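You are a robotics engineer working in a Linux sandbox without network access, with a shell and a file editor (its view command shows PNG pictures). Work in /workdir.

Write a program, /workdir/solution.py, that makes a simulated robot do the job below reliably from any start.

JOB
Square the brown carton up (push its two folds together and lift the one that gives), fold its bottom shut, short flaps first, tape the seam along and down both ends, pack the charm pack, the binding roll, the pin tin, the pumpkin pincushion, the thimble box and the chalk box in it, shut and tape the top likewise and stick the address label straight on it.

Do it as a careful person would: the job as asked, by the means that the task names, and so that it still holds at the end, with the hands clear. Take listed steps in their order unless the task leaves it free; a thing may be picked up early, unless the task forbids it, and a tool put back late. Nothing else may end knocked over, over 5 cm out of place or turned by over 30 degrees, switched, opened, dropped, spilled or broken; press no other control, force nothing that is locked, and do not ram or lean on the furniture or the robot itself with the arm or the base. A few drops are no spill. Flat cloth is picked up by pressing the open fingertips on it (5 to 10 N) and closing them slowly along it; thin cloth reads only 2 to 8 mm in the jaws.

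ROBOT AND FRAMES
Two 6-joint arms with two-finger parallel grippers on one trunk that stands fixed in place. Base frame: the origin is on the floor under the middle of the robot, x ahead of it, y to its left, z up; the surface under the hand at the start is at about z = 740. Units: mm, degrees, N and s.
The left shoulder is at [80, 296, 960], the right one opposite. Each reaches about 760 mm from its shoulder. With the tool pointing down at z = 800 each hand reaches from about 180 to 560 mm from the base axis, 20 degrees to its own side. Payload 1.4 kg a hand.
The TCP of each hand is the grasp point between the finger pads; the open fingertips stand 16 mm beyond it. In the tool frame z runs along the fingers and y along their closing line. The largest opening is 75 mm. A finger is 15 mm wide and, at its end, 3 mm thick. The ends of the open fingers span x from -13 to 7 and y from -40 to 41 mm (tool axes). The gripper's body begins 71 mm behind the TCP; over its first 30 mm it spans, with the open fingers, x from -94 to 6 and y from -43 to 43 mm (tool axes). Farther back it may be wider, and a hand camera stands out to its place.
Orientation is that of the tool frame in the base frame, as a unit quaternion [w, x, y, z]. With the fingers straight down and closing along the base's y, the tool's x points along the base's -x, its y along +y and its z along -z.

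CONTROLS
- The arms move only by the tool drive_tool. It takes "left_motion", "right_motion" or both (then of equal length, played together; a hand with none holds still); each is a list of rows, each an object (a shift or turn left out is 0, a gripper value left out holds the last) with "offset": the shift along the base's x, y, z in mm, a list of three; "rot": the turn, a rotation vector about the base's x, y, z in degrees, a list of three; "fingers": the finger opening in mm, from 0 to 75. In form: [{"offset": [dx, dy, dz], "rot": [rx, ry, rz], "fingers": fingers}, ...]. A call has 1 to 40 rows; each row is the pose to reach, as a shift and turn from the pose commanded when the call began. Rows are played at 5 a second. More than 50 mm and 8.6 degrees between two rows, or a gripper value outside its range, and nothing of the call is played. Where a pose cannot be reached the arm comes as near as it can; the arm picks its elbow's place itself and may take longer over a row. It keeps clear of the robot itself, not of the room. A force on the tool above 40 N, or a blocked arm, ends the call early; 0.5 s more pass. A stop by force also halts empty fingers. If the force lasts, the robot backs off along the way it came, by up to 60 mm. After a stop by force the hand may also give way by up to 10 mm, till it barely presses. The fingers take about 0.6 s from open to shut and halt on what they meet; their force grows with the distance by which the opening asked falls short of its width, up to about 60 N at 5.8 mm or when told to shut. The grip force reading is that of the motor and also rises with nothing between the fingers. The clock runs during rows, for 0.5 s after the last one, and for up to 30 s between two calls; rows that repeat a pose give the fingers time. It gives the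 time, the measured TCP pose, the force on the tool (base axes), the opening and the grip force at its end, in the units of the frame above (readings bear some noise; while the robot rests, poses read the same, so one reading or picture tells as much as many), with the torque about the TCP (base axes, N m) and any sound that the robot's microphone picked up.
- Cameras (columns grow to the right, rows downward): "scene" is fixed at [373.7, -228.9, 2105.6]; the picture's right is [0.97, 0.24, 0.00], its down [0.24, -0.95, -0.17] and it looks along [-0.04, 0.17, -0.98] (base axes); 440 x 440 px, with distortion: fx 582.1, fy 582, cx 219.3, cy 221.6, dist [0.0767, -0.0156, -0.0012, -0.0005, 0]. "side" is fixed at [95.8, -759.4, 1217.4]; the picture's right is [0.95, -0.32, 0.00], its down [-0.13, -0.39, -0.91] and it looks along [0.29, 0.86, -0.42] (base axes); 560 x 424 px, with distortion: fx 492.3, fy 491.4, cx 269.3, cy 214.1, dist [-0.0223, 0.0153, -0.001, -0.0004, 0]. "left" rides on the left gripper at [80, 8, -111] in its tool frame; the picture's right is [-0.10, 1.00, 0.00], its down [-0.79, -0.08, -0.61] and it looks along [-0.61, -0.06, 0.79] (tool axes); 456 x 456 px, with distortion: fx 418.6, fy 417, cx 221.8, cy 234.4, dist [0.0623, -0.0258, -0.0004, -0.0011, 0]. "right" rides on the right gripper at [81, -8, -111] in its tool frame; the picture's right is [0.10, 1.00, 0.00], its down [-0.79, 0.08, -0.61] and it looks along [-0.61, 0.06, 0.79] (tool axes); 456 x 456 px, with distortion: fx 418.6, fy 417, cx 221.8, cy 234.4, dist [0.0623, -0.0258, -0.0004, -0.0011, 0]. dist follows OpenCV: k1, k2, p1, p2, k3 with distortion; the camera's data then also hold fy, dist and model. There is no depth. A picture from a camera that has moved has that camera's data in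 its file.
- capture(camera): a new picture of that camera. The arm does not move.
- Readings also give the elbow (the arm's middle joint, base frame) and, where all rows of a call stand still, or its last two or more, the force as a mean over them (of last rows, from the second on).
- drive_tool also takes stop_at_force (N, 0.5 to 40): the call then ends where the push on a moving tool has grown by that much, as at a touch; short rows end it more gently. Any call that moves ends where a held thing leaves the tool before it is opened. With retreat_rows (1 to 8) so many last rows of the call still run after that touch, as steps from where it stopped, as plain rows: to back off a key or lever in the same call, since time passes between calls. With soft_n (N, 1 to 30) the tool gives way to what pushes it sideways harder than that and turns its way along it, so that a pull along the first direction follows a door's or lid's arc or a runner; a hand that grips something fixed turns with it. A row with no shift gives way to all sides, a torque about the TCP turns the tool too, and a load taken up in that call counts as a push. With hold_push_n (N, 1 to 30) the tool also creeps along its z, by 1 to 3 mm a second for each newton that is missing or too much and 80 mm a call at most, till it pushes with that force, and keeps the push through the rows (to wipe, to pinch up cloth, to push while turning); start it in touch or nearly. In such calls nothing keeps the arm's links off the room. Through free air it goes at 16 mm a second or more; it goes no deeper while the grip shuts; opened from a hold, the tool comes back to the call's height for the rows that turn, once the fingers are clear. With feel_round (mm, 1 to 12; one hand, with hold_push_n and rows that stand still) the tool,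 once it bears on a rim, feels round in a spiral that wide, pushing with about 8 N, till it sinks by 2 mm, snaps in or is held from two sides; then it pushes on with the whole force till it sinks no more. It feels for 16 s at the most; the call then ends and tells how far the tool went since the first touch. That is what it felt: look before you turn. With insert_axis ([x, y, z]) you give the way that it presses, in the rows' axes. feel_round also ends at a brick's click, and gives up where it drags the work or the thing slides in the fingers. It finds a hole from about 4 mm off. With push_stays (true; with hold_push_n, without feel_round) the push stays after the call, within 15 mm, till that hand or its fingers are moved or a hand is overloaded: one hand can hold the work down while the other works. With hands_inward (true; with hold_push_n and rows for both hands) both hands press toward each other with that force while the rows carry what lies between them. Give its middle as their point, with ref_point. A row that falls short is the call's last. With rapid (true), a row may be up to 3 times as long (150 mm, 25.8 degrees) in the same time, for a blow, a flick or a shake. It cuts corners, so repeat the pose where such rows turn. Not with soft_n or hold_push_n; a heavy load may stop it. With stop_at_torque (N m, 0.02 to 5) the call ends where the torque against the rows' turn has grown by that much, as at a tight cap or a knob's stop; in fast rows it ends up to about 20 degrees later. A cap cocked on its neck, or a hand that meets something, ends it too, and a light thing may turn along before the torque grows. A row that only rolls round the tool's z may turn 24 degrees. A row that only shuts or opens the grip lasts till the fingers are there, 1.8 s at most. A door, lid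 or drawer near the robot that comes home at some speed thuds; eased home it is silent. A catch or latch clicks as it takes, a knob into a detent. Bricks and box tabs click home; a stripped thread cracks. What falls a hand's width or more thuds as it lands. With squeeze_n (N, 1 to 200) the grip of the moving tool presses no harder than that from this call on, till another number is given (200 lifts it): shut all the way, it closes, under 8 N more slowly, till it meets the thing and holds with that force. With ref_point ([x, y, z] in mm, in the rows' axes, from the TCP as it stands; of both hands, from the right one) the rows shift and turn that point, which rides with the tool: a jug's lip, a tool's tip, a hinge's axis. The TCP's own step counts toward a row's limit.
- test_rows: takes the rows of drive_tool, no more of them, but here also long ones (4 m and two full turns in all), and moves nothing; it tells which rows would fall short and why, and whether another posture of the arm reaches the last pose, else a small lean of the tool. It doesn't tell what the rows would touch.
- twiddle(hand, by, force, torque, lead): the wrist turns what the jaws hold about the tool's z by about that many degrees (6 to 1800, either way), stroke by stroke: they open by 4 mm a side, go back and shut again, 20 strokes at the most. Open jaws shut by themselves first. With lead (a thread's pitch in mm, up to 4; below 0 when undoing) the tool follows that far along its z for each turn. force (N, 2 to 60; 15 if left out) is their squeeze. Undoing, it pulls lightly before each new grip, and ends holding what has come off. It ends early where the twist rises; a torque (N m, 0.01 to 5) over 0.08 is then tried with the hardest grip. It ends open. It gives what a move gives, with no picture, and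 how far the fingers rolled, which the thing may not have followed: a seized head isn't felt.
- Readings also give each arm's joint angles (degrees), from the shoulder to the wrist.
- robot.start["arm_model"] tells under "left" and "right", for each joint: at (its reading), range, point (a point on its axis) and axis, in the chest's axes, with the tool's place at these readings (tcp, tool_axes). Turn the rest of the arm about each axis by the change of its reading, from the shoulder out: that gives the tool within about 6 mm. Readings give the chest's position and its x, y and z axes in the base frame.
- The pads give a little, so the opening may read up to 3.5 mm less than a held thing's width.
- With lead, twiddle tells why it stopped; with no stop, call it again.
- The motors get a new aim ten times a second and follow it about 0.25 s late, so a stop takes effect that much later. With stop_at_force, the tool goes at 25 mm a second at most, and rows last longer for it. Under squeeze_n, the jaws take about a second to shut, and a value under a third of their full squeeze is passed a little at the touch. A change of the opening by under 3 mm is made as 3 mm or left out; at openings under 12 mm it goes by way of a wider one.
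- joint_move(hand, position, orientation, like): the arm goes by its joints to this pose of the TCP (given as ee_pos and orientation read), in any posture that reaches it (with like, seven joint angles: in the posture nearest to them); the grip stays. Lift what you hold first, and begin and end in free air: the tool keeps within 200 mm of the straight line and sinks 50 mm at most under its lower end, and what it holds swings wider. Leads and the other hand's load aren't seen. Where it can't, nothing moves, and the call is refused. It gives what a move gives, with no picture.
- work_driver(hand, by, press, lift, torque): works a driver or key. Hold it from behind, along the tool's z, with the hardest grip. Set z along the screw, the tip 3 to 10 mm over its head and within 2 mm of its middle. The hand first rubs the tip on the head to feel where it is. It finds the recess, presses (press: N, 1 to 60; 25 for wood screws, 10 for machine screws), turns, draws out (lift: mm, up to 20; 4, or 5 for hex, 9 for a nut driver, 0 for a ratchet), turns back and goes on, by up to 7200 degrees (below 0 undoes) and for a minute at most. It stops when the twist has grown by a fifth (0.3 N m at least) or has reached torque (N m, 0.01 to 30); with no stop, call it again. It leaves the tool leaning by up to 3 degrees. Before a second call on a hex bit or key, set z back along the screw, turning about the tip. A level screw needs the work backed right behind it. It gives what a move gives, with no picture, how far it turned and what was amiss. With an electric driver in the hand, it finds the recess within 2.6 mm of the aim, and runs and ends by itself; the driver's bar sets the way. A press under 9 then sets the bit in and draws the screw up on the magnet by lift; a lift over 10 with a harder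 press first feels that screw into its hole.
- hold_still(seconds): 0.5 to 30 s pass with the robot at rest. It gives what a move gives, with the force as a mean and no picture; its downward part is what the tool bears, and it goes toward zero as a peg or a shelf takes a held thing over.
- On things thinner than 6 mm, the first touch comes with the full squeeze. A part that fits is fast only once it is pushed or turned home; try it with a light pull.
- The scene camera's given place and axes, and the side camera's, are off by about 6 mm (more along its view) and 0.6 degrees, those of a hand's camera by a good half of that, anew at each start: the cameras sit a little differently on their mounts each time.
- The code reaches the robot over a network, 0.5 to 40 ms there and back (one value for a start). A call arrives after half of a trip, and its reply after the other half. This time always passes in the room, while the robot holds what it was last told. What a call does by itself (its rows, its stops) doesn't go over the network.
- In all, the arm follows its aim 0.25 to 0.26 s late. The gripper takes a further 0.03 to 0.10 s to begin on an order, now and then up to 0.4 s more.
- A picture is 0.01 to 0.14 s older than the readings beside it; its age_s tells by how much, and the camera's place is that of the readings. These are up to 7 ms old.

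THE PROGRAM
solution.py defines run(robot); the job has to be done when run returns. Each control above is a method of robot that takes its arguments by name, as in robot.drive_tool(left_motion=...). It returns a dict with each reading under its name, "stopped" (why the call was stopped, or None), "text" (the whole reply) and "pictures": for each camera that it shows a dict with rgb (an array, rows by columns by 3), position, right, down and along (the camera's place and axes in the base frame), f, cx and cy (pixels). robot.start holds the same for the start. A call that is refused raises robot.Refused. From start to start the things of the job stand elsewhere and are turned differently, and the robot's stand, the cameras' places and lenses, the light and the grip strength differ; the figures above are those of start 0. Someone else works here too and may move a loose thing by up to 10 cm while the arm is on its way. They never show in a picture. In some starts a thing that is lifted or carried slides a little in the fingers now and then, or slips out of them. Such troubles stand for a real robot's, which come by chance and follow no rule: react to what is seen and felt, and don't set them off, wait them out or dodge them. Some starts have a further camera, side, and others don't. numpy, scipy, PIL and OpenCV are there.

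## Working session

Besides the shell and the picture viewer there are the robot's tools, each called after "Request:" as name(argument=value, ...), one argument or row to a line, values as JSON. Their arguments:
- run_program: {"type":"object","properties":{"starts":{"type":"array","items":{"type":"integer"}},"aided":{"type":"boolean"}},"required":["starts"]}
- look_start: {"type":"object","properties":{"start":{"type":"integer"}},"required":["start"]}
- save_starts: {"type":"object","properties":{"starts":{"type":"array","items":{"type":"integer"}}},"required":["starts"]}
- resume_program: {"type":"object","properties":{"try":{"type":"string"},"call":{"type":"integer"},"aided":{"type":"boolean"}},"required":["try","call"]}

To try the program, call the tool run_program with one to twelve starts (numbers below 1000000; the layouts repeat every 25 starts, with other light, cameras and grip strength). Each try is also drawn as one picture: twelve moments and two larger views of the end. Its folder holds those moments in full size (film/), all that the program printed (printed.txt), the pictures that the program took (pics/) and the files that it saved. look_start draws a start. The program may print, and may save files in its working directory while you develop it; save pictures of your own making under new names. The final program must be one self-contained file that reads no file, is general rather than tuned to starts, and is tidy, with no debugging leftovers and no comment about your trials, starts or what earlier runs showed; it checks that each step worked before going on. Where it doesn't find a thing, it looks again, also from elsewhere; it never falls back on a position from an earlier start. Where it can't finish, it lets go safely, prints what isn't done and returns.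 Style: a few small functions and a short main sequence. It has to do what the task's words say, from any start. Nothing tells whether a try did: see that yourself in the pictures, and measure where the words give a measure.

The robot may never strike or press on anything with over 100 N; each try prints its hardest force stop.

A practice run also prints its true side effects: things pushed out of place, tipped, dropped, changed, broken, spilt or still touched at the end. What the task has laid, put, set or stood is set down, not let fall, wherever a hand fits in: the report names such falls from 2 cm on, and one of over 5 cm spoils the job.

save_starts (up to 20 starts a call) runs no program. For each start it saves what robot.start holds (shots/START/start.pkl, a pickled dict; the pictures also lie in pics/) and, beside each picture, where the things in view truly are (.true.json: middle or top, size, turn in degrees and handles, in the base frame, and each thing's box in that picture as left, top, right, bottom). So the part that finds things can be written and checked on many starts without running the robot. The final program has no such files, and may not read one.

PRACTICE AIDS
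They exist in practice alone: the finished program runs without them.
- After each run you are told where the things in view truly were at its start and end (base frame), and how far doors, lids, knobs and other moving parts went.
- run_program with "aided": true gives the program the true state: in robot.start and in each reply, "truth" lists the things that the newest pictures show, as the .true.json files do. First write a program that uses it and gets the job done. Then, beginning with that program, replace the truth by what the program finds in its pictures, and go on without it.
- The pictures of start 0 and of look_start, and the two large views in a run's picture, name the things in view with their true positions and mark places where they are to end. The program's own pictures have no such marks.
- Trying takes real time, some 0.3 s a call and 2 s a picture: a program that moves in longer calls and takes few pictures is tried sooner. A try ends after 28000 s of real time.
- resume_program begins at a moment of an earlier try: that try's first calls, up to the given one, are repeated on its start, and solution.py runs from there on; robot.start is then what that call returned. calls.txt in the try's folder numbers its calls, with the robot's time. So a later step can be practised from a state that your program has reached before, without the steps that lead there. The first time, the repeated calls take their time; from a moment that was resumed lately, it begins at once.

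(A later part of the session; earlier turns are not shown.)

```bash
cd /workdir && cat src/sight.py; ./sm 093
```

```text
# ---------------------------------------------------------------- pictures

def disc(radius):
    return cv2.getStructuringElement(cv2.MORPH_ELLIPSE, (2 * radius + 1,) * 2)


class View:
    """A picture, with where its camera and the arms stood."""

    def __init__(self, g, name):
        if name in SIDE:
            g.wait(0.5)
        picture = g.robot.capture(camera=name)["pictures"][name]
        self.name, self.rgb = name, np.asarray(picture["rgb"], np.uint8)
        self.lens = np.array([[picture["f"], 0, picture["cx"]], [0, picture.get("fy", picture["f"]), picture["cy"]], [0, 0, 1]])
        self.dist = np.array(picture.get("dist", np.zeros(5)), float)
        axes_given = Rotation.from_matrix(np.column_stack([picture[k] for k in ("right", "down", "along")]))
        self.mount = (g.arms[name].read.inv() if name in SIDE else Pose()) * Pose(picture["position"], axes_given.as_matrix())
        self.stood = {hand: (arm.q, arm.width) for hand, arm in g.arms.items()}
        self.place(g)
        self.mask(g)

    def place(self, g):
        """Puts the camera where it truly is."""
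        arm = g.arms.get(self.name)
        carrier, errors = (arm.true(self.stood[arm.name][0]), arm.errors[9:]) if arm else (Pose(), g.errors)
        self.pose = carrier * Pose(self.mount.p + errors[:3], rotmat(errors[3:]) @ self.mount.R)

    def mask(self, g):
        """Marks the pixels that the robot leaves in sight and that have the table behind them."""
        free = np.ones(self.rgb.shape[:2], np.uint8)
        if g.table is not None:
            rays = (self.rays(np.dstack(np.indices(free.shape)[::-1])) @ self.pose.R.T).reshape(*free.shape, 3)
            ground = self.pose.p + rays * (TABLE - self.pose.p[2]) / np.minimum(rays[..., 2:], -0.01)
            free = cv2.remap(g.table, np.float32((ground - GRID[0, 0])[..., 1::-1] / 4), None, cv2.INTER_NEAREST)
        for hand, (q, width) in self.stood.items():
            points, radii = arm_balls(g.arms[hand], g.arms[hand].true(q), width)
            for pixel, radius, depth in zip(self.pixels(points), radii, (points - self.pose.p) @ self.pose.R[:, 2]):
                if depth > radius + 25:
                    spare = 4 if hand == self.name else 15
                    cv2.circle(free, pixel.astype(int), int(self.lens[0, 0] * (radius + spare) / depth), 0, -1)
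        self.free = free > 0
        if self.name in SIDE:
            self.free[int(0.84 * len(free)):] = False

    def pixels(self, points):
        p = (np.asarray(points, float) - self.pose.p) @ self.pose.R
        xy = np.clip(p[..., :2] / np.maximum(p[..., 2:], 1), -20, 20)
        r = np.minimum((xy * xy).sum(-1, keepdims=True), 1)
        k1, k2, p1, p2, k3 = self.dist
        xy = xy * (1 + r * (k1 + r * (k2 + r * k3)) + 2 * xy @ vec([p2], [p1])) + r * vec(p2, p1)
        return xy * self.lens.diagonal()[:2] + self.lens[:2, 2]

    def rays(self, pixels):
        """Directions through pixels, in the camera's axes."""
        xy = cv2.undistortPoints(np.asarray(pixels, float).reshape(-1, 1, 2), self.lens, self.dist).reshape(-1, 2)
        rays = np.column_stack([xy, np.ones(len(xy))])
        return rays / np.linalg.norm(rays, axis=1, keepdims=True)

    def colours(self):
        """For each pixel the logarithms of red and of blue over green, and of brightness, less those of the table."""
        light = np.log(cv2.GaussianBlur(self.rgb.astype(np.float32), (0, 0), 0.6) + 2)
        colours = np.dstack([light[..., ::2] - light[..., 1:2], light[..., 1]])
        table = vec(-0.13, -0.34, 4.6)
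        green = colours[(np.abs(colours - table) < (0.1, 0.15, 0.9)).all(2)]
        return colours - np.float32(np.median(green, 0) if len(green) > 2000 else table)

    def outline(self, solids, spare=0):
        """The pixels that convex solids cover, and so many more round them."""
        covered = np.zeros(self.free.shape, np.uint8)
        for solid in solids:
            cv2.fillConvexPoly(covered, cv2.convexHull(np.int32(self.pixels(solid) * 16)), 1, shift=4)
        return cv2.dilate(covered, disc(spare)) > 0

    def sample(self, image, points):
        """What an image laid over this picture holds at a grid of points."""
        return cv2.remap(image.astype(np.float32), self.pixels(points).astype(np.float32), None, cv2.INTER_LINEAR)

    def shows(self, points, hidden, spare=1):
        """Which of a grid of points are in sight past the robot and some solids."""
        return self.sample(self.free & ~self.outline(hidden, spare), points)


def look(g, point, hands=SIDE, turn=0, distance=380):
    """Pictures of a point from above and from the hands, each from its own side or from so many degrees further round."""
    views = []
    for hand in hands:
        arm, surroundings = g.arms[hand], (g.blocks(), (), partner(g, hand))
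        lens, sight = vec(80, 0, -111), vec(-sin(30), 0, cos(30))
        wanted = rotmat((heading(point - shoulder(hand)) + turn - 12 * SIDE[hand]) * Z) @ vec(cos(48), 0, -sin(48))

        def rate(pose):
            nearer = distance - norm(pose * lens - point)
            yield 25 - 16 * norm(pose.R @ sight - wanted) - nearer / 15 - norm(joints(hand, pose)[0] - arm.motors) / 40
            yield room(arm, pose, 75, *surroundings)

        options = [Pose(point - R @ (far * sight + lens), R) for far in range(distance, 280, -50) for R in attitudes(hand, point, range(20, 96, 15))]
        travel(g, hand, best(options, rate)[0], None if len(arm.held) else 75)
        views.append(View(g, hand))
        arm.idle = True
    return [View(g, "scene")] + views


def like(sample, tolerances):
    """A tone: it rates colours from 1 near a sample down to -1 beyond the tolerances."""
    return lambda colours: np.clip(2.5 * (1 - np.linalg.norm((colours - np.float32(sample)) / np.float32(tolerances), axis=2)), -1, 1)


GRID = np.dstack([*np.mgrid[100:1000:4.0, -900:500:4.0], np.full((225, 350), TABLE)])  # the table's plane


def spot(views, tone, shape, height, yaws, hidden=(), within=True):
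    """Where on the table a shape stands out best in a tone, as x, y and yaw, and how well, up to 1."""
    total, count = -0.3, 0.3
    for view in views:
        shown = view.shows(GRID + height * Z, hidden)
        total, count = total + shown * tone(view.sample(view.colours, GRID + height * Z)), count + shown
    ratings = []
    for yaw in yaws:
        stamp = np.zeros((111, 111), np.float32)
        for solid in shape((0, 0, yaw)):
            cv2.fillConvexPoly(stamp, cv2.convexHull(np.int32(solid[:, 1::-1] / 4 + 55.5)), 1)
        ring = cv2.dilate(stamp, disc(4)) - cv2.dilate(stamp, disc(1))
        ratings.append(np.where(within, cv2.filter2D(total / count, -1, stamp / stamp.sum() - ring / ring.sum()) / 2, -1))
    k, i, j = np.unravel_index(np.argmax(ratings), np.shape(ratings))
    return vec(*GRID[i, j, :2], yaws[k]), ratings[k][i, j]


class Pane:
    """The part of a picture round some solids, as a tone at an even scale."""

    def __init__(self, view, tone, solids, hidden, margin, grain):
        points = np.concatenate(solids)
        size = max(100, (points.mean(0) - view.pose.p) @ view.pose.R[:, 2]) / view.lens[0, 0]
        pixels, end = view.pixels(points), np.array(view.free.shape[::-1])
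        self.low = np.clip(pixels.min(0) - margin / size, 0, end - 4).astype(int)
        high = np.clip(pixels.max(0) + margin / size, self.low + 4, end).astype(int)
        self.view, self.zoom = view, size / grain
        tones = (tone(view.colours) * (view.free & ~view.outline(hidden, 1)))[self.low[1]:high[1], self.low[0]:high[0]]
        self.tones = cv2.resize(np.float32(tones), None, fx=self.zoom, fy=self.zoom)

    def cover(self, solids):
        covered = np.zeros(self.tones.shape, np.uint8)
        for corners in np.int32(((self.view.pixels(solids) - self.low + 0.5) * self.zoom - 0.5) * 16):
            cv2.fillConvexPoly(covered, cv2.convexHull(corners), 1, shift=4)
        return covered

    def score(self, solids):
        covered = self.cover(solids)
        return cv2.mean(self.tones, covered)[0] * cv2.countNonZero(covered)

    def sides(self, solids):
        """The sum and the count of the tones seen just inside an outline, and of those just outside it."""
        covered = self.cover(solids)
        bands = [self.tones[band] for band in (covered > cv2.erode(covered, disc(5)), covered < cv2.dilate(covered, disc(5)))]
        return np.array([(band.sum(), np.count_nonzero(band)) for band in bands])


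def fit(views, tone, shape, start, spread, hidden=(), grain=1.0):
    """The numbers near start with which a shape's outline best covers a tone, and its contrast there, up to 1."""
    start, spread = np.array(start, float), np.array(spread, float)
    panes = [Pane(view, tone, shape(start), hidden, 25 + 3 * spread[0], grain) for view in views]
    panes = sorted(panes, key=lambda pane: -pane.sides(shape(start))[1, 1] / max(pane.zoom, 1))[:4]
    rng, middle, scatter = np.random.default_rng(0), np.zeros(len(start)), np.eye(len(start))
    for _ in range(10 + 3 * np.count_nonzero(spread)):
        steps = rng.multivariate_normal(0 * middle, scatter, 24)
        scores = [sum(pane.score(solids) for pane in panes) - 5 * x @ x for x in middle + steps for solids in [shape(start + x * spread)]]
        steps = steps[np.argsort(scores)[-6:]]
        middle, scatter = middle + steps.mean(0), 0.6 * scatter + 0.4 * steps.T @ steps / 6
    numbers = start + middle * spread
    sums, counts = sum(pane.sides(shape(numbers)) for pane in panes).T
    return numbers, sums / (counts + 50) @ (0.5, -0.5)


# ---------------------------------------------------------------- calibration

SURVEY = {
    "left": ((-25, 0, 135, 70, 40, 5), (10, 30, 85, 80, 35, 25), (30, -25, 150, 10, 75, 95), (20, 10, 80, 65, 80, 80),
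             (40, -20, 105, 75, 100, 25), (25, 5, 130, -15, 90, -100), (45, -10, 150, -10, 125, -95), (25, 30, 60, 80, 95, -90)),
    "right": ((0, 30, 95, 75, 40, 40), (-25, -5, 135, 35, 35, 65), (10, -15, 125, 30, 100, 95), (50, -25, 110, 75, 95, 60),
              (30, 20, 115, 15, 145, -80), (20, 0, 145, -20, 130, -95), (30, -20, 130, 30, 85, -80), (-20, 25, 60, 70, 75, -100))}


def features(view):
    """Rays to the distinct spots of a picture, and their descriptors."""
    grey = cv2.cvtColor(view.rgb, cv2.COLOR_RGB2GRAY)
    sift = cv2.SIFT_create(contrastThreshold=0.012 * grey.mean() / 100)
    spots, codes = sift.detectAndCompute(grey, view.free.astype(np.uint8))
    if len(spots) < 3:
        return np.tile(Z, (3, 1)), np.zeros((3, 128))
    return view.rays(np.array([s.pt for s in spots]) - 0.25), np.sqrt(codes / codes.sum(1, keepdims=True))


def matches(views):
    """For each spot seen in two pictures, the numbers of both and its ray in each."""
    found = []
    for (i, (rays, codes)), (j, (others, theirs)) in itertools.combinations(enumerate(map(features, views)), 2):
        apart = cdist(codes, theirs)
        nearest, (first, second) = apart.argmin(1), np.sort(apart, 1)[:, :2].T
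        good = np.flatnonzero((first < np.minimum(0.75 * second, 0.5)) & (apart.argmin(0)[nearest] == np.arange(len(codes))))
        found += [((i, j), (rays[k], others[nearest[k]])) for k in good if len(good) >= 4]
    if len(found) < 50:
        raise Failed("the cameras show too little to calibrate the arms")
    return [np.array(column) for column in zip(*found)]


def calibrate(g, views, pairs, touches=()):
    """Finds the errors of arms and cameras that make matching rays meet and put the touches on the table."""
    numbers, rays = pairs
    spread = np.array(([0.7] * 3 + [3] * 3 + [15] * 3 + [3] * 3 + [0.3] * 3) * 2 + [6] * 3 + [0.5] * 3)

    def misses(errors):
        g.left.errors, g.right.errors, g.errors = np.split(errors, [15, 30])
        for view in views:
            view.place(g)
        p, R = (np.array(a)[numbers] for a in zip(*((v.pose.p, v.pose.R) for v in views)))
        d = np.einsum("nkij,nkj->nki", R, rays)
        normals = np.cross(p[:, 1:] - p[:, :1], d)
        heights = [lowest(arm.true(q), 0) - TABLE for arm, q in touches]
        return np.append(420 * (normals[:, 0] * d[:, 1]).sum(1) / np.linalg.norm(normals, axis=(1, 2)), heights)

    errors = np.concatenate([g.left.errors, g.right.errors, g.errors])
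    for scale in (2, 1, 1) if touches else (40, 40, 20, 20, 10, 10, 5, 5, 3, 2, 2, 1, 1):
        miss = misses(errors)
        slopes = np.column_stack([(misses(errors + step) - miss) / 0.01 for step in 0.01 * np.eye(36)])
        weights = np.where(np.arange(len(miss)) < len(rays), (scale + miss ** 2 / scale) ** -2, 1)
        errors = errors - np.linalg.solve(slopes.T * weights @ slopes + np.diag(spread ** -2), slopes.T * weights @ miss + errors / spread ** 2)
    agreeing = (np.abs(misses(errors)) < 1).sum()
    for view in views:
        view.mask(g)
    for arm in g.arms.values():
        arm.goal = arm.true(joints(arm.name, arm.aim)[0])
    return agreeing


def survey(g):
    """Pictures from above and from many postures of both arms."""
    g.play({hand: [(arm.pose + 40 * Z, 0 * Z), (PARK[hand], 0 * Z)] for hand, arm in g.arms.items()}, dict(left=75, right=75))
    views = [View(g, "scene")]
    for postures in zip(*SURVEY.values()):
        g.play({hand: [(forward(hand, q)[0], 0 * Z)] for hand, q in zip(SURVEY, postures)})
        views += [View(g, hand) for hand in SIDE]
    return views
== 093_start100/ 00:00 288 563.6 s Not done: fold the bottom shut; tape the
  140 fold_short_flap 1 #185: the short flap does not stay folded
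  197 fold_short_flap 1 #214: the flap is not in the fingers
== 093_start101/ 00:00 173 262.2 s Not done: square the carton up; fold the
  65 open_flat  #80: an arm was stopped
  89 open_flat  #89: the right hand has no room at [340. 29. 803.]
== 093_start102/ 00:00 526 1100.0 s Not done: turn the carton over; pack the
  400 lay_down  #421: the carton has not rolled over
  466 stand_up  #472: the flap is not in the fingers
  485 stand_up  #490: the flap is not in the fingers
== 093_start104/ 00:00 580 1195.3 s Not done: turn the carton over; pack the
  299 tape  #384: the tape does not hold
  489 lay_down  #511: the carton has not rolled over
  524 lay_down  #540: the carton has not rolled over
== 093_start105/ 00:00 459 872.0 s Not done: fold the bottom shut; tape the
  196 turn_gun  #206: an arm was stopped
  304 fold_short_flap 3 #342: the short flap does not stay folded
  355 fold_short_flap 3 #412: the short flap does not stay folded
  425 tidy_up  #425: no free way for the arm
  442 tidy_up  #442: no free way for the arm
== 093_start106/ 00:00 619 1261.9 s Not done: pack the charm pack; pack the 
  460 pack charm #470: there is no room to grasp the charm pack
  512 pack charm #573: there is no room to grasp the charm pack
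== 093_start107/ 00:00 368 776.4 s Not done: fold the bottom shut; tape the
  229 fold_short_flap 3 #267: the short flap does not stay folded
  280 fold_short_flap 3 #309: something is in a hand's way
== 093_start108/ 00:00 235 453.0 s Not done: fold the bottom shut; tape the
  152 fold_short_flap 1 #185: the short flap does not stay folded
  198 fold_short_flap 1 #198: the right hand cannot get to [414. -199. 947.]
== 093_start109/ 00:00 520 1057.3 s Not done: tape the bottom; turn the cart
  368 tape  #411: the roller has left its way
  431 tape  #478: the roller has left its way
== 093_start110/ 00:00 538 1085.9 s Not done: turn the carton over; pack the
  143 turn_gun  #153: an arm was stopped
  331 tape  #341: an arm was stopped
  449 lay_down  #469: the carton has not rolled over
  485 lay_down  #502: the carton has not rolled over
== 093_start111/ 00:00 204 391.0 s Not done: square the carton up; fold the
  61 open_flat  #115: the right hand has no room at [358. -133. 808.]
  131 open_flat  #115: the right hand has no room at [358. -133. 808.]
== 093_start122/ 00:00 467 966.7 s Not done: tape the bottom; turn the cart
  336 tape  #396: the roller has left its way
  415 tape  #415: no free way for the arm
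```

```bash
cd /workdir && cat src/things.py; cat off.py; cat crop st exp/go
```

```text
# ---------------------------------------------------------------- the things on the table

RED = like((1.1, 0.1, 0), (0.62, 0.3, 9))
SLATE = like((0.11, 0.3, -0.8), (0.13, 0.22, 1.0))
WHITE = like((0.17, 0.17, 0.65), (0.17, 0.25, 0.7))
PALETTE = dict(table=(0, 0.02, -0.1), teal=(-0.36, 0.06, -0.1), green=(0, -0.45, -0.3), grey=(0.12, 0.23, -0.1),
               white=(0.19, 0.13, 0.5), tan=(0.28, -0.14, 0), purple=(0.46, 0.58, -0.8), pink=(0.5, 0.11, 0),
               orange=(0.66, -0.46, -0.2), red=(1.15, 0.14, -0.9))
REACH = np.any([np.linalg.norm((GRID - shoulder(hand))[..., :2], axis=2) < 800 for hand in SIDE], axis=0)
ROUND = np.array([(cos(a), sin(a), z) for z in (-1, 1) for a in range(0, 360, 30)])
SQUARE = np.tile(CUBE, (3, 1))
PLUMP = np.array([(r * cos(a), r * sin(a), z) for r, z in ((0.65, -1), (1, -0.5), (1, 0.25), (0.6, 0.85)) for a in range(0, 360, 30)])
GOODS = {  # form, size, and the percentages of its colours
    "pumpkin pincushion": (PLUMP, (51, 51, 32), dict(orange=92, green=4, tan=4)),
    "chalk box": (CUBE, (66, 42, 20), dict(white=54, pink=23, red=23)),
    "thimble box": (CUBE, (36, 36, 32), dict(purple=40, white=38, grey=14, table=8)),
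    "binding roll": (ROUND, (52, 52, 38), dict(green=44, tan=40, table=13, white=3)),
    "charm pack": (CUBE, (55, 55, 24), dict(tan=48, grey=31, white=21)),
    "pin tin": (ROUND, (50, 50, 21), dict(white=48, table=21, grey=19, teal=12))}


def placed(numbers):
    """The frame on the table at an x, a y and a yaw."""
    return upright((*numbers[:2], TABLE), numbers[2])


def part(form, centre, size):
    return form * np.array(size) / 2 + centre


def rigid(*parts):
    """The shape of a thing that is made of these convex parts."""
    return lambda numbers: placed(numbers) * np.array(parts)


FLAT = rigid(part(CUBE, (0, 70, 3), (242, 200, 6)), part(CUBE, (0, -70, 10), (242, 200, 5)), part(CUBE, (0, 0, 4), (234, 338, 6)))
GUN = rigid(part(SQUARE, (-90.5, -17, 29), (127, 22, 30)), part(ROUND, (34, 10, 54), (72, 72, 2)))
LABEL = rigid(part(CUBE, (0, 0, 75), (90, 56, 0.4)))
BULK = dict(  # the centres and sizes of the blocks that each thing fills
    carton=[((0, 0, 6), (242, 340, 12))],
    gun=[((-90, -17, 29), (128, 24, 30)), ((34, 10, 29), (108, 80, 58)), ((34, 10, 29), (80, 108, 58)), ((117, -22, 28), (76, 82, 56))],
    label=[((37.5, 0, 38), (118, 120, 76)), ((0, 0, 75), (90, 56, 2))],
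    **{name: [(size[2] / 2 * Z, size)] for name, (_, size, _) in GOODS.items()})


def bulk(name, frame):
    return [Block(frame * Pose(centre), size) for centre, size in BULK[name]]


def note(g, name, frame):
    g.frames[name], g.things[name] = frame, bulk(name, frame)
    g.homes.setdefault(name, frame)
    return frame


def solids(blocks):
    return [block.corners for block in blocks]


def filled(colours):
    """The tone of anything but bare table, with each edge halfway up its blur."""
    apart = np.linalg.norm((colours - np.float32((0, 0.01, -0.1))) / np.float32((0.085, 0.16, 1.6)), axis=2)
    tones = np.clip(2.5 * (apart / np.maximum(1, 0.42 * cv2.dilate(apart, disc(3))) - 1), -1, 1)
    return cv2.morphologyEx(tones, cv2.MORPH_CLOSE, disc(2))


def card(colours):
    """The tone of brown card, from its dark inside to its grey sheen."""
    warmth = colours[..., 0] + 0.45 * colours[..., 1]
    return np.min([3 - np.abs(warmth - 0.32) / 0.06, 2.6 - 20 * colours[..., 1] - 5 * colours[..., 2].clip(0.2, None) + 1], axis=0).clip(-1, 1)


def likeness(views, mix, height, radius, hidden):
    """For each place on the table, how well the colours round it match a mix, up to 1."""
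    shares = 1e-3
    for view in views:
        colours = view.sample(view.colours, GRID + height * Z).reshape(-1, 3)
        nearest = cdist(colours, list(PALETTE.values()), "sqeuclidean", w=(1, 1, 0.02)).argmin(1).reshape(GRID.shape[:2])
        shares = shares + np.eye(len(PALETTE))[nearest] * view.shows(GRID + height * Z, hidden)[..., None]
    shares = np.abs(cv2.filter2D(shares, -1, disc(radius // 4)))
    return np.sqrt(shares / shares.sum(2, keepdims=True)) @ np.sqrt([mix.get(colour, 0) / 100 for colour in PALETTE])


def map_table(g, views):
    """Notes where the table is, and as clutter whatever else stands on it; what is large and white is a leaning board."""
    bare, white, seen = False, False, False
    for view in views:
        bare |= view.sample(view.free & (filled(view.colours) < 0), GRID) > 0.5
        white |= view.sample(view.free & (WHITE(view.colours) > 0), GRID) > 0.5
        seen |= view.shows(GRID, solids(g.blocks("clutter") + BODY[2:3]), 4) > 0.99
    wide = cv2.morphologyEx(np.uint8(bare), cv2.MORPH_OPEN, disc(2))
    _, numbers, stats, _ = cv2.connectedComponentsWithStats(wide)
    g.table = cv2.fillConvexPoly(0 * wide, cv2.convexHull(cv2.findNonZero(wide * (stats[numbers, 4] > 500))), 1)
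    lumps = cv2.morphologyEx((seen & ~bare) * cv2.erode(g.table, disc(2)), cv2.MORPH_OPEN, disc(2))
    _, numbers, stats, _ = cv2.connectedComponentsWithStats(lumps)
    boards = lumps * (np.bincount(numbers.ravel(), white.ravel()) > 500 + 0.5 * stats[:, 4])[numbers]
    heights = np.where(boards, np.minimum(np.cumsum(boards, 0) // 8 + 1, 5) * 56, 40 * lumps)
    g.things["clutter"] = []
    for height in np.unique(heights)[1:]:
        level = cv2.morphologyEx(np.uint8(heights == height), cv2.MORPH_OPEN, disc(2))
        for contour in cv2.findContours(level, cv2.RETR_EXTERNAL, cv2.CHAIN_APPROX_SIMPLE)[0]:
            centre, size, yaw = cv2.minAreaRect(np.float32(GRID[contour[..., 1], contour[..., 0], :2]))
            g.things["clutter"].append(Block(placed((*centre, yaw)) + height / 2 * Z, (*size, height)))


def find(g, views, name, tone, shape, height, yaws, within=True):
    """The x, y and yaw of a thing, or None if the pictures do not show it."""
    hidden = solids(g.blocks(name, "clutter"))
    numbers, rating = spot(views, tone, shape, height, yaws, hidden, g.table & REACH & within)
    numbers, contrast = fit(views, tone, shape, numbers, (6, 6, 8 * (len(yaws) > 1)), hidden, 0.6)
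    log(name, numbers, "%.2f %.2f" % (rating, contrast))
    return numbers if rating > 0.2 and contrast > 0.15 else None


def find_flat(g, views):
    """The frame of the flat carton, with y toward the fold where its short panel lies on top."""
    numbers = find(g, views, "carton", card, FLAT, 8, range(-90, 90, 6))
    if numbers is not None:
        slots = np.array([[(x, y + d, 10) for x in (-105, -85, -65, 65, 85, 105) for y in (30, -30)] for d in range(-6, 7)])
        darkest = views[0].sample(views[0].colours[..., 2], placed(numbers) * slots).min(0).reshape(-1, 2).mean(0)
        return note(g, "carton", placed(numbers + 180 * Z * darkest.argmin()))


def find_gun(g, views):
    """The frame of the tape gun, with x from its handle to its roller."""
    numbers = find(g, views, "gun", RED, GUN, 48, range(0, 360, 8))
    if numbers is not None:
        return note(g, "gun", placed(numbers))


def find_label(g, views):
    """The frame under the label, with x from its free end onto the feeder."""
    likely = likeness(views, dict(grey=50, white=50), 75, 50, solids(g.blocks("label", "clutter"))) > 0.75
    numbers = find(g, views, "label", WHITE, LABEL, 75, range(0, 180, 8), likely)
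    if numbers is not None:
        ends = placed(numbers) * np.array([[(x, y, 75) for x in (70, -70)] for y in range(-50, 51, 10)])
        slate = sum(view.sample(SLATE(view.colours) * view.free, ends).sum(0) for view in views)
        return note(g, "label", placed(numbers + 180 * Z * slate.argmax()))


def find_good(g, views, name):
    """The frame under one of the goods."""
    form, size, mix = GOODS[name]
    likely = likeness(views, mix, 16, 26, solids(g.blocks(*GOODS, "clutter"))) * (g.table & REACH)
    yaws = range(0, 180, 10) if form is CUBE else (0,)
    numbers = find(g, views, name, filled, rigid(part(form, size[2] / 2 * Z, size)), size[2] / 2, yaws, likely > max(0.85, likely.max() - 0.03))
    if numbers is not None:
        return note(g, name, placed(numbers))


FINDERS = dict(carton=find_flat, gun=find_gun, label=find_label, **{name: functools.partial(find_good, name=name) for name in GOODS})


def take_stock(g, views):
    """Notes the frames of all things, with None for those that the pictures do not show."""
    map_table(g, views)
    g.homes = {}
    g.frames = {name: finder(g, views) for name, finder in FINDERS.items()}
    map_table(g, views)


def locate(g, name, hands=SIDE):
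    """Looks for a thing where it was last seen, then from other sides and all over the table; gives its frame."""
    table = GRID[g.table & REACH > 0]
    last = table.mean(0) if g.frames[name] is None else g.frames[name].p
    views = []
    for point, turn in [(last, 0), (last, 40), *((vec(table[:, 0].min() + 200, y, TABLE), 0) for y in (200, -100, -400))]:
        views += look(g, point, SIDE if views else hands, turn)
        frame = FINDERS[name](g, views)
        if frame is not None:
            return frame
    raise Failed(f"the {name} is not to be seen")


def on_table(g, points):
    i, j = np.int32((points - GRID[0, 0])[:, :2].T / 4 + 0.5)
    return g.table[i.clip(0, len(GRID) - 1), j.clip(0, GRID.shape[1] - 1)].all()


def clearance(g, blocks, brink=0):
    """For each place, the mm to the nearest block, or to so far beyond the table's edge."""
    free = cv2.dilate(g.table, disc(brink // 4))
    for solid in solids(blocks):
        cv2.fillConvexPoly(free, cv2.convexHull(np.int32((solid - GRID[0, 0])[:, 1::-1] / 4 + 0.5)), 0)
    return 4 * cv2.distanceTransform(free, cv2.DIST_L2, 5)


def away(point):
    """For each place, the mm along the table to a point."""
    return np.linalg.norm(GRID[..., :2] - point[:2], axis=2)


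def touch_table(g, hand):
    """Sets a hand's fingertips on a free place of the table; gives the arm and its joint angles there."""
    arm = g.arms[hand]
    handy = np.minimum(clearance(g, g.blocks()), 60) - np.abs(away(shoulder(hand)) - 390) / 6 - np.abs(GRID[..., 1]) / 20
    place = GRID.reshape(-1, 3)[handy.argmax()]
    pose, _ = best((tip(place, R) for R in attitudes(hand, place, (10, 25, 40))), lambda p: [room(arm, p, 0, g.blocks())])
    travel(g, hand, pose + 60 * Z, 0)
    g.move(**{hand: pose + 20 * Z})
    hanging = arm.lag[2]
    for depth in range(-10, 40, 5):
        g.move(speed=25, **{hand: pose + -depth * Z})
        if arm.lag[2] < hanging - 12:
            touch = arm, arm.q
            g.move(**{hand: pose + 100 * Z})
            travel(g, hand, PARK[hand], 75)
            return touch
    raise Failed(f"the {hand} hand does not feel the table")


def get_ready(g):
    """Calibrates the arms and the cameras, and finds the things."""
    views = survey(g)
    pairs = matches(views)
    calibrate(g, views, pairs)
    take_stock(g, views)
    g.play({hand: [(PARK[hand], 0 * Z)] for hand in SIDE})
    calibrate(g, views, pairs, [touch_table(g, hand) for hand in SIDE])
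    take_stock(g, views)
# offline access to the sources and to recorded views
import os,glob,sys
os.chdir('/workdir')
exec(''.join(open(f'src/{n}.py').read() for n in 'base plan sight things carton tape goods main dev'.split() if os.path.exists(f'src/{n}.py')))
def log(*a): pass
def stream(f):
    f=open(f,'rb')
    try:
        while 1: yield pickle.load(f)
    except (EOFError,pickle.UnpicklingError): pass
def rundir(r): return glob.glob(f'runs/{r}*')[0] if '_' not in r else r if r.startswith('runs') else f'runs/{r.replace("_","_start")}'
def views_of(r): return [loads(b) for b in stream(rundir(r)+'/views.bin')]
def rig_of(r,n=None):
    S=dict(stream(rundir(r)+'/states.bin')); arms,rest=loads(zlib.decompress(S[max(S) if n is None else n]))
    g=Rig.__new__(Rig); g.left,g.right=Arm('left'),Arm('right'); g.arms=dict(left=g.left,right=g.right)
    for h,d in arms.items(): g.arms[h].__dict__.update(d)
    g.__dict__.update(rest); return g
def montage(ims,cols,name='v/a.png',gamma=.7,scale=1):
    H=max(i.shape[0] for i in ims); W=max(i.shape[1] for i in ims); o=[]
    for i in ims:
        if i.ndim==2: i=np.dstack([i]*3)
        z=np.zeros((H,W,3),'uint8'); z[:i.shape[0],:i.shape[1]]=255*(np.clip(i[:,:,::-1],0,255)/255)**gamma; o.append(z)
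    while len(o)%cols: o.append(o[0]*0)
    im=np.vstack([np.hstack(o[i:i+cols]) for i in range(0,len(o),cols)])
    cv2.imwrite(name,im if scale==1 else cv2.resize(im,None,fx=scale,fy=scale,interpolation=cv2.INTER_AREA))
def pane_pics(views,tone,solids,hidden=(),size=200,n=4):
    P=sorted([Pane(v,tone,solids,hidden,30,.6) for v in views],key=lambda p:-p.sides(solids)[1,1]/max(p.zoom,1))[:n]; o=[]
    for p in P:
        h,w=p.tones.shape; H=p.low+np.round(vec(w,h)/p.zoom).astype(int)
        a=cv2.resize(p.view.rgb[p.low[1]:H[1],p.low[0]:H[0]],(w,h)); b=np.dstack([np.uint8(127+100*p.tones)]*3); f=size/max(h,w)
        c=cv2.resize(p.cover(solids),None,fx=f,fy=f); e=c>cv2.erode(c,disc(1))
        for i in(a,b): i=cv2.resize(i,None,fx=f,fy=f,interpolation=cv2.INTER_AREA); i[e]=(255,255,0) ; o.append(i)
    return o
def overlay(v,blocks,size=300,pad=30):
    P=v.pixels(np.concatenate(solids(blocks))); lo=np.clip(P.min(0)-pad*np.ptp(P,axis=0).max()/200,0,None).astype(int); hi=(P.max(0)+pad*np.ptp(P,axis=0).max()/200).astype(int)
    a=v.rgb[lo[1]:hi[1],lo[0]:hi[0]]; f=size/max(a.shape[:2]); a=cv2.resize(a,None,fx=f,fy=f)
    for b in blocks:
        Q=np.int32(((v.pixels(b.corners)-lo+.5)*f-.5)*16); cv2.polylines(a,[cv2.convexHull(Q)],1,(255,255,0),1,cv2.LINE_AA,4)
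    return a
#!/usr/bin/env python3
# crop glob x y w h scale cols : crops of the newest run's pictures -> v/a.png
import sys,glob,os,cv2,numpy as np
os.chdir('/workdir'); R=sorted(glob.glob('runs/*/'),key=os.path.getmtime)[-1]
x,y,w,h=map(int,sys.argv[2:6]); s=float(sys.argv[6]); c=int(sys.argv[7]); skip=int(sys.argv[8]) if len(sys.argv)>8 else 1
o=[]; cv2.imwrite('v/a.png',np.zeros((8,8,3),'uint8'))
for f in sorted(glob.glob(R+'pics/'+sys.argv[1]+'.png'))[skip:]:
    i=cv2.resize(cv2.imread(f)[y:y+h,x:x+w],None,fx=s,fy=s,interpolation=cv2.INTER_CUBIC if s>1 else cv2.INTER_AREA); i=(255*(i/255)**.7).astype('uint8')
    cv2.putText(i,f.split('/')[-1][:-4],(3,12),0,.4,(0,255,255)); o.append(i)
while len(o)%c:o.append(o[0]*0)
cv2.imwrite('v/a.png',np.vstack([np.hstack(o[i:i+c]) for i in range(0,len(o),c)]))
#!/usr/bin/env python3
# st RUN from to [step]: working points, lags, pushes and forces in the rim frame
exec(open('/workdir/off.py').read())
a=sys.argv
for n in range(int(a[2]),int(a[3])+1,int((a+[1])[4])):
    g=rig_of(a[1],n); r=g.carton.rim
    print(n,' | '.join(re.sub(r'\[ ','[',re.sub(' +',' ','%s e%s P%s F%s w%d'%(*[np.round(v).astype(int) for v in(r.inv()*(m.pose*m.point),-m.lag@r.R,m.push@r.R,m.force@r.R)],m.width))) for m in g.arms.values() if not m.idle))
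#!/bin/bash
# exp/go 'statements' [@RUN_START:CALL]
cd /workdir; cat > exp/cur.py <<F

def run(robot):
    g = Rig(robot)
    try: $1
    except Failed as e: log('FAILED', e); side(g)
    log('END', DEV.n); keep(g)
F
./mk exp/cur.py $2
```

```bash
cd /workdir && for s in 100 105 107 108; do echo == $s; grep -B3 -A0 "short flap does not stay" runs/093_start$s/log.txt | cut -c1-200; done; grep -h "track" runs/093_start*/log.txt | grep -v "\['0\.[0-9]*'\]" | wc -l
```

```text
== 100
#174 crease 123 0 carton[389 -164 861] y-59 t90 BW=93 LB=118 LW=86 RW=86
#176 set carton[389 -163 861] y-59 t90 LB=117
#185 track [453. -127. 861.] yaw 31 err [0.2 -0.2 0. ] 0.6 skew -4 flaps [0. 54. 0. 0.] ['0.58', '0.58'] carton[389 -160 861] y-60 t90 BW=92 LB=76 LW=87 RW=87
TROUBLE the short flap does not stay folded
== 105
#331 crease 123 2 carton[395 -237 861] y-54 t90 RB=115
#333 set 
#342 track [458. -210. 861.] yaw 35 err [2.8 -12. 0. ] -1.1 skew -3 flaps [-1. 78. -1. 40.] ['0.51', '0.52'] RB=69
TROUBLE the short flap does not stay folded
--
#401 crease 123 2 carton[398 -232 861] y-54 t90 RB=115
#403 set 
#412 track [457. -200. 861.] yaw 34 err [3.1 -11.8 0. ] -0.3 skew -3 flaps [3. 77. -1. 34.] ['0.55', '0.55'] carton[392 -226 861] y-56 t90 LB=64 RB=73
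TROUBLE the short flap does not stay folded
== 107
#256 crease 123 0 carton[390 -200 861] y-56 t90 LB=61 RB=116
#258 set carton[390 -201 861] y-56 t90
#267 track [439. -163. 861.] yaw 33 err [-10.8 -4.8 0. ] 0.0 skew -3 flaps [0. 71. 0. 34.] ['0.55', '0.55'] carton[388 -195 861] y-57 t90 LB=59 RB=77
TROUBLE the short flap does not stay folded
== 108
#174 crease 123 2 carton[388 -228 861] y-59 t90 LB=121
#176 set LB=122
#185 track [445. -191. 861.] yaw 30 err [-5.3 -0.7 0. ] 0.0 skew -3 flaps [0. 49. 0. 0.] ['0.60', '0.61'] carton[387 -224 861] y-60 t90 BW=92 LB=71 RW=87
TROUBLE the short flap does not stay folded
61
```

```bash
cd /workdir && for s in 102 104 110 106; do echo == $s; sed -n '/STEP.*lay_down/,/STEP.*\(stand_up\|tidy\)/p' runs/093_start$s/log.txt | sed 's/\. / /g; s/\.\]/]/g' | cut -c1-190; ls runs/093_start$s/pics | grep -c side; done
```

```text
== 102
STEP 400 lay_down
flank [-1.8 -9.7 -1.7] 19.4
flank [8.3 4.6 -3.1] 9.2
#407 track [437 -193 861] yaw 6 err [-0.7 2.5 0 ] 0.6 skew -0 flaps [90 90 90 90] ['0.61'] carton[366 -202 861] y-85 t90
flank [-0.6 -9.8 -1.7] 19.7
flank [4.6 8.3 -3.1] 16.0
#411 clamp 
#413 rolled carton[451 -199 919] y-85 t129
#421 track [701 -177 861] yaw -3 err [1 4.1 69 ] -0.2 skew -0 flaps [90 90 90 90] ['0.60', '0.64'] carton[772 -185 792] y-93 t90
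TROUBLE the carton has not rolled over
#438 track [701 -177 861] yaw -4 err [1 4.2 69 ] -0.9 skew -0 flaps [95 95 94 95] ['0.62'] LB=89
STEP 438 lay_down
flank [4.1 -9 -1.7] 17.9
flank [6.3 7.7 -0.3] -0.1
#444 track [696 -180 861] yaw 3 err [-0.1 2.1 69 ] 0.2 skew -0 flaps [95 95 94 95] ['0.56'] carton[767 -182 792] y-87 t90
flank [5.4 -8.4 -0.3] 1.7
flank [8.2 5.8 -0.3] 7.2
#448 clamp RB=89
#450 rolled carton[778 -207 792] y-86 t90 BT=2 LT=6 RT=11
#459 track [770 -137 814] yaw -2 err [47.9 -2.4 -26 ] 0.7 skew 0 flaps [0 0 0 0] ['0.36', '0.34'] carton[794 -138 792] y-93 t90 LT=3 RT=-1
#466 track [770 -135 814] yaw -3 err [48.1 -0.3 -14 ] 0.1 skew 0 flaps [0 0 0 0] ['0.44', '0.42'] 
STEP 466 stand_up
76
== 104
STEP 489 lay_down
flank [-1.6 -9.7 -1.7] 18.8
flank [6.4 5.3 -5.6] 10.5
#496 track [448 -165 861] yaw 5 err [-2.8 -0.8 0 ] -0.1 skew 0 flaps [90 90 90 90] ['0.61'] carton[379 -170 861] y-85 t90
flank [0.1 -9.8 -1.7] 19.7
flank [3.5 8.3 -4.4] 16.5
#500 clamp 
#502 rolled carton[443 -160 895] y-91 t108
#511 track [512 -161 861] yaw -0 err [-0.2 -1.3 0 ] -0.2 skew 0 flaps [90 90 90 90] ['0.57', '0.64'] carton[440 -160 861] y-90 t90
TROUBLE the carton has not rolled over
#524 track [511 -162 861] yaw 0 err [-1.1 -1.8 0 ] 0.1 skew -0 flaps [95 92 88 89] ['0.69'] 
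STEP 524 lay_down
flank [2 -9.6 -1.7] 19.3
flank [3.9 8.1 -4.4] 16.2
#530 clamp 
#532 rolled carton[511 -161 861] y-92 t90 LB=89 RB=89
#540 track [577 -164 861] yaw -2 err [-1.9 -1.2 0 ] -0.4 skew -0 flaps [95 92 88 89] ['0.57', '0.59'] carton[507 -160 861] y-92 t90
TROUBLE the carton has not rolled over
#557 track [576 -165 861] yaw -2 err [-2.9 -2 0 ] -0.3 skew -0 flaps [95 81 95 91] ['0.66'] 
STEP 557 tidy_up
84
== 110
STEP 449 lay_down
flank [-2.4 -9.6 -1.7] 19.1
flank [6.8 4.7 -5.6] 6.3
#455 track [434 -194 861] yaw 7 err [-1.2 -1.4 0 ] -0.2 skew -0 flaps [90 90 90 90] ['0.60'] carton[363 -201 861] y-83 t90
flank [0.5 -9.8 -1.7] 19.7
flank [4.8 8.2 -3.1] 16.0
#459 clamp 
#461 rolled carton[446 -193 861] y-85 t90
#469 track [517 -188 861] yaw 5 err [-1 -2.2 0 ] -0.1 skew -0 flaps [90 90 90 90] ['0.55', '0.65'] carton[446 -192 861] y-85 t90
TROUBLE the carton has not rolled over
#485 track [517 -188 861] yaw 4 err [-1.2 -2.3 0 ] -0.6 skew 0 flaps [93 89 95 95] ['0.66'] 
STEP 485 lay_down
flank [0.8 -9.8 -1.7] 19.6
flank [5.3 7.9 -3.1] 15.8
#491 clamp 
#493 rolled carton[519 -182 897] y-89 t109 LB=89 RB=89
#502 track [584 -182 861] yaw 2 err [-0.6 -0.6 0 ] -0.8 skew 0 flaps [93 89 95 95] ['0.52', '0.57'] carton[513 -185 861] y-87 t90
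TROUBLE the carton has not rolled over
#515 track [583 -183 861] yaw 3 err [-1.7 -1.1 0 ] -0.3 skew 0 flaps [95 88 95 95] ['0.63'] 
STEP 515 tidy_up
72
== 106
STEP 422 lay_down
flank [-1.9 -9.7 -1.7] 19.3
flank [4.6 4.5 -7.7] 4.5
#429 track [454 -188 861] yaw 5 err [-0.8 3.5 0 ] 0.1 skew 1 flaps [90 90 90 90] ['0.62'] carton[383 -198 861] y-85 t90
flank [-0.2 -9.8 -1.7] 19.7
flank [4.1 8 -4.4] 16.0
#433 clamp 
#435 rolled carton[477 -193 897] y-81 t174 LB=89 RB=89
#443 track [471 -189 814] yaw 8 err [-1.1 3.9 1 ] 0.9 skew 0 flaps [0 0 0 0] ['0.66', '0.37'] carton[472 -193 885] y-83 t180
STEP 443 stand_up
74
```

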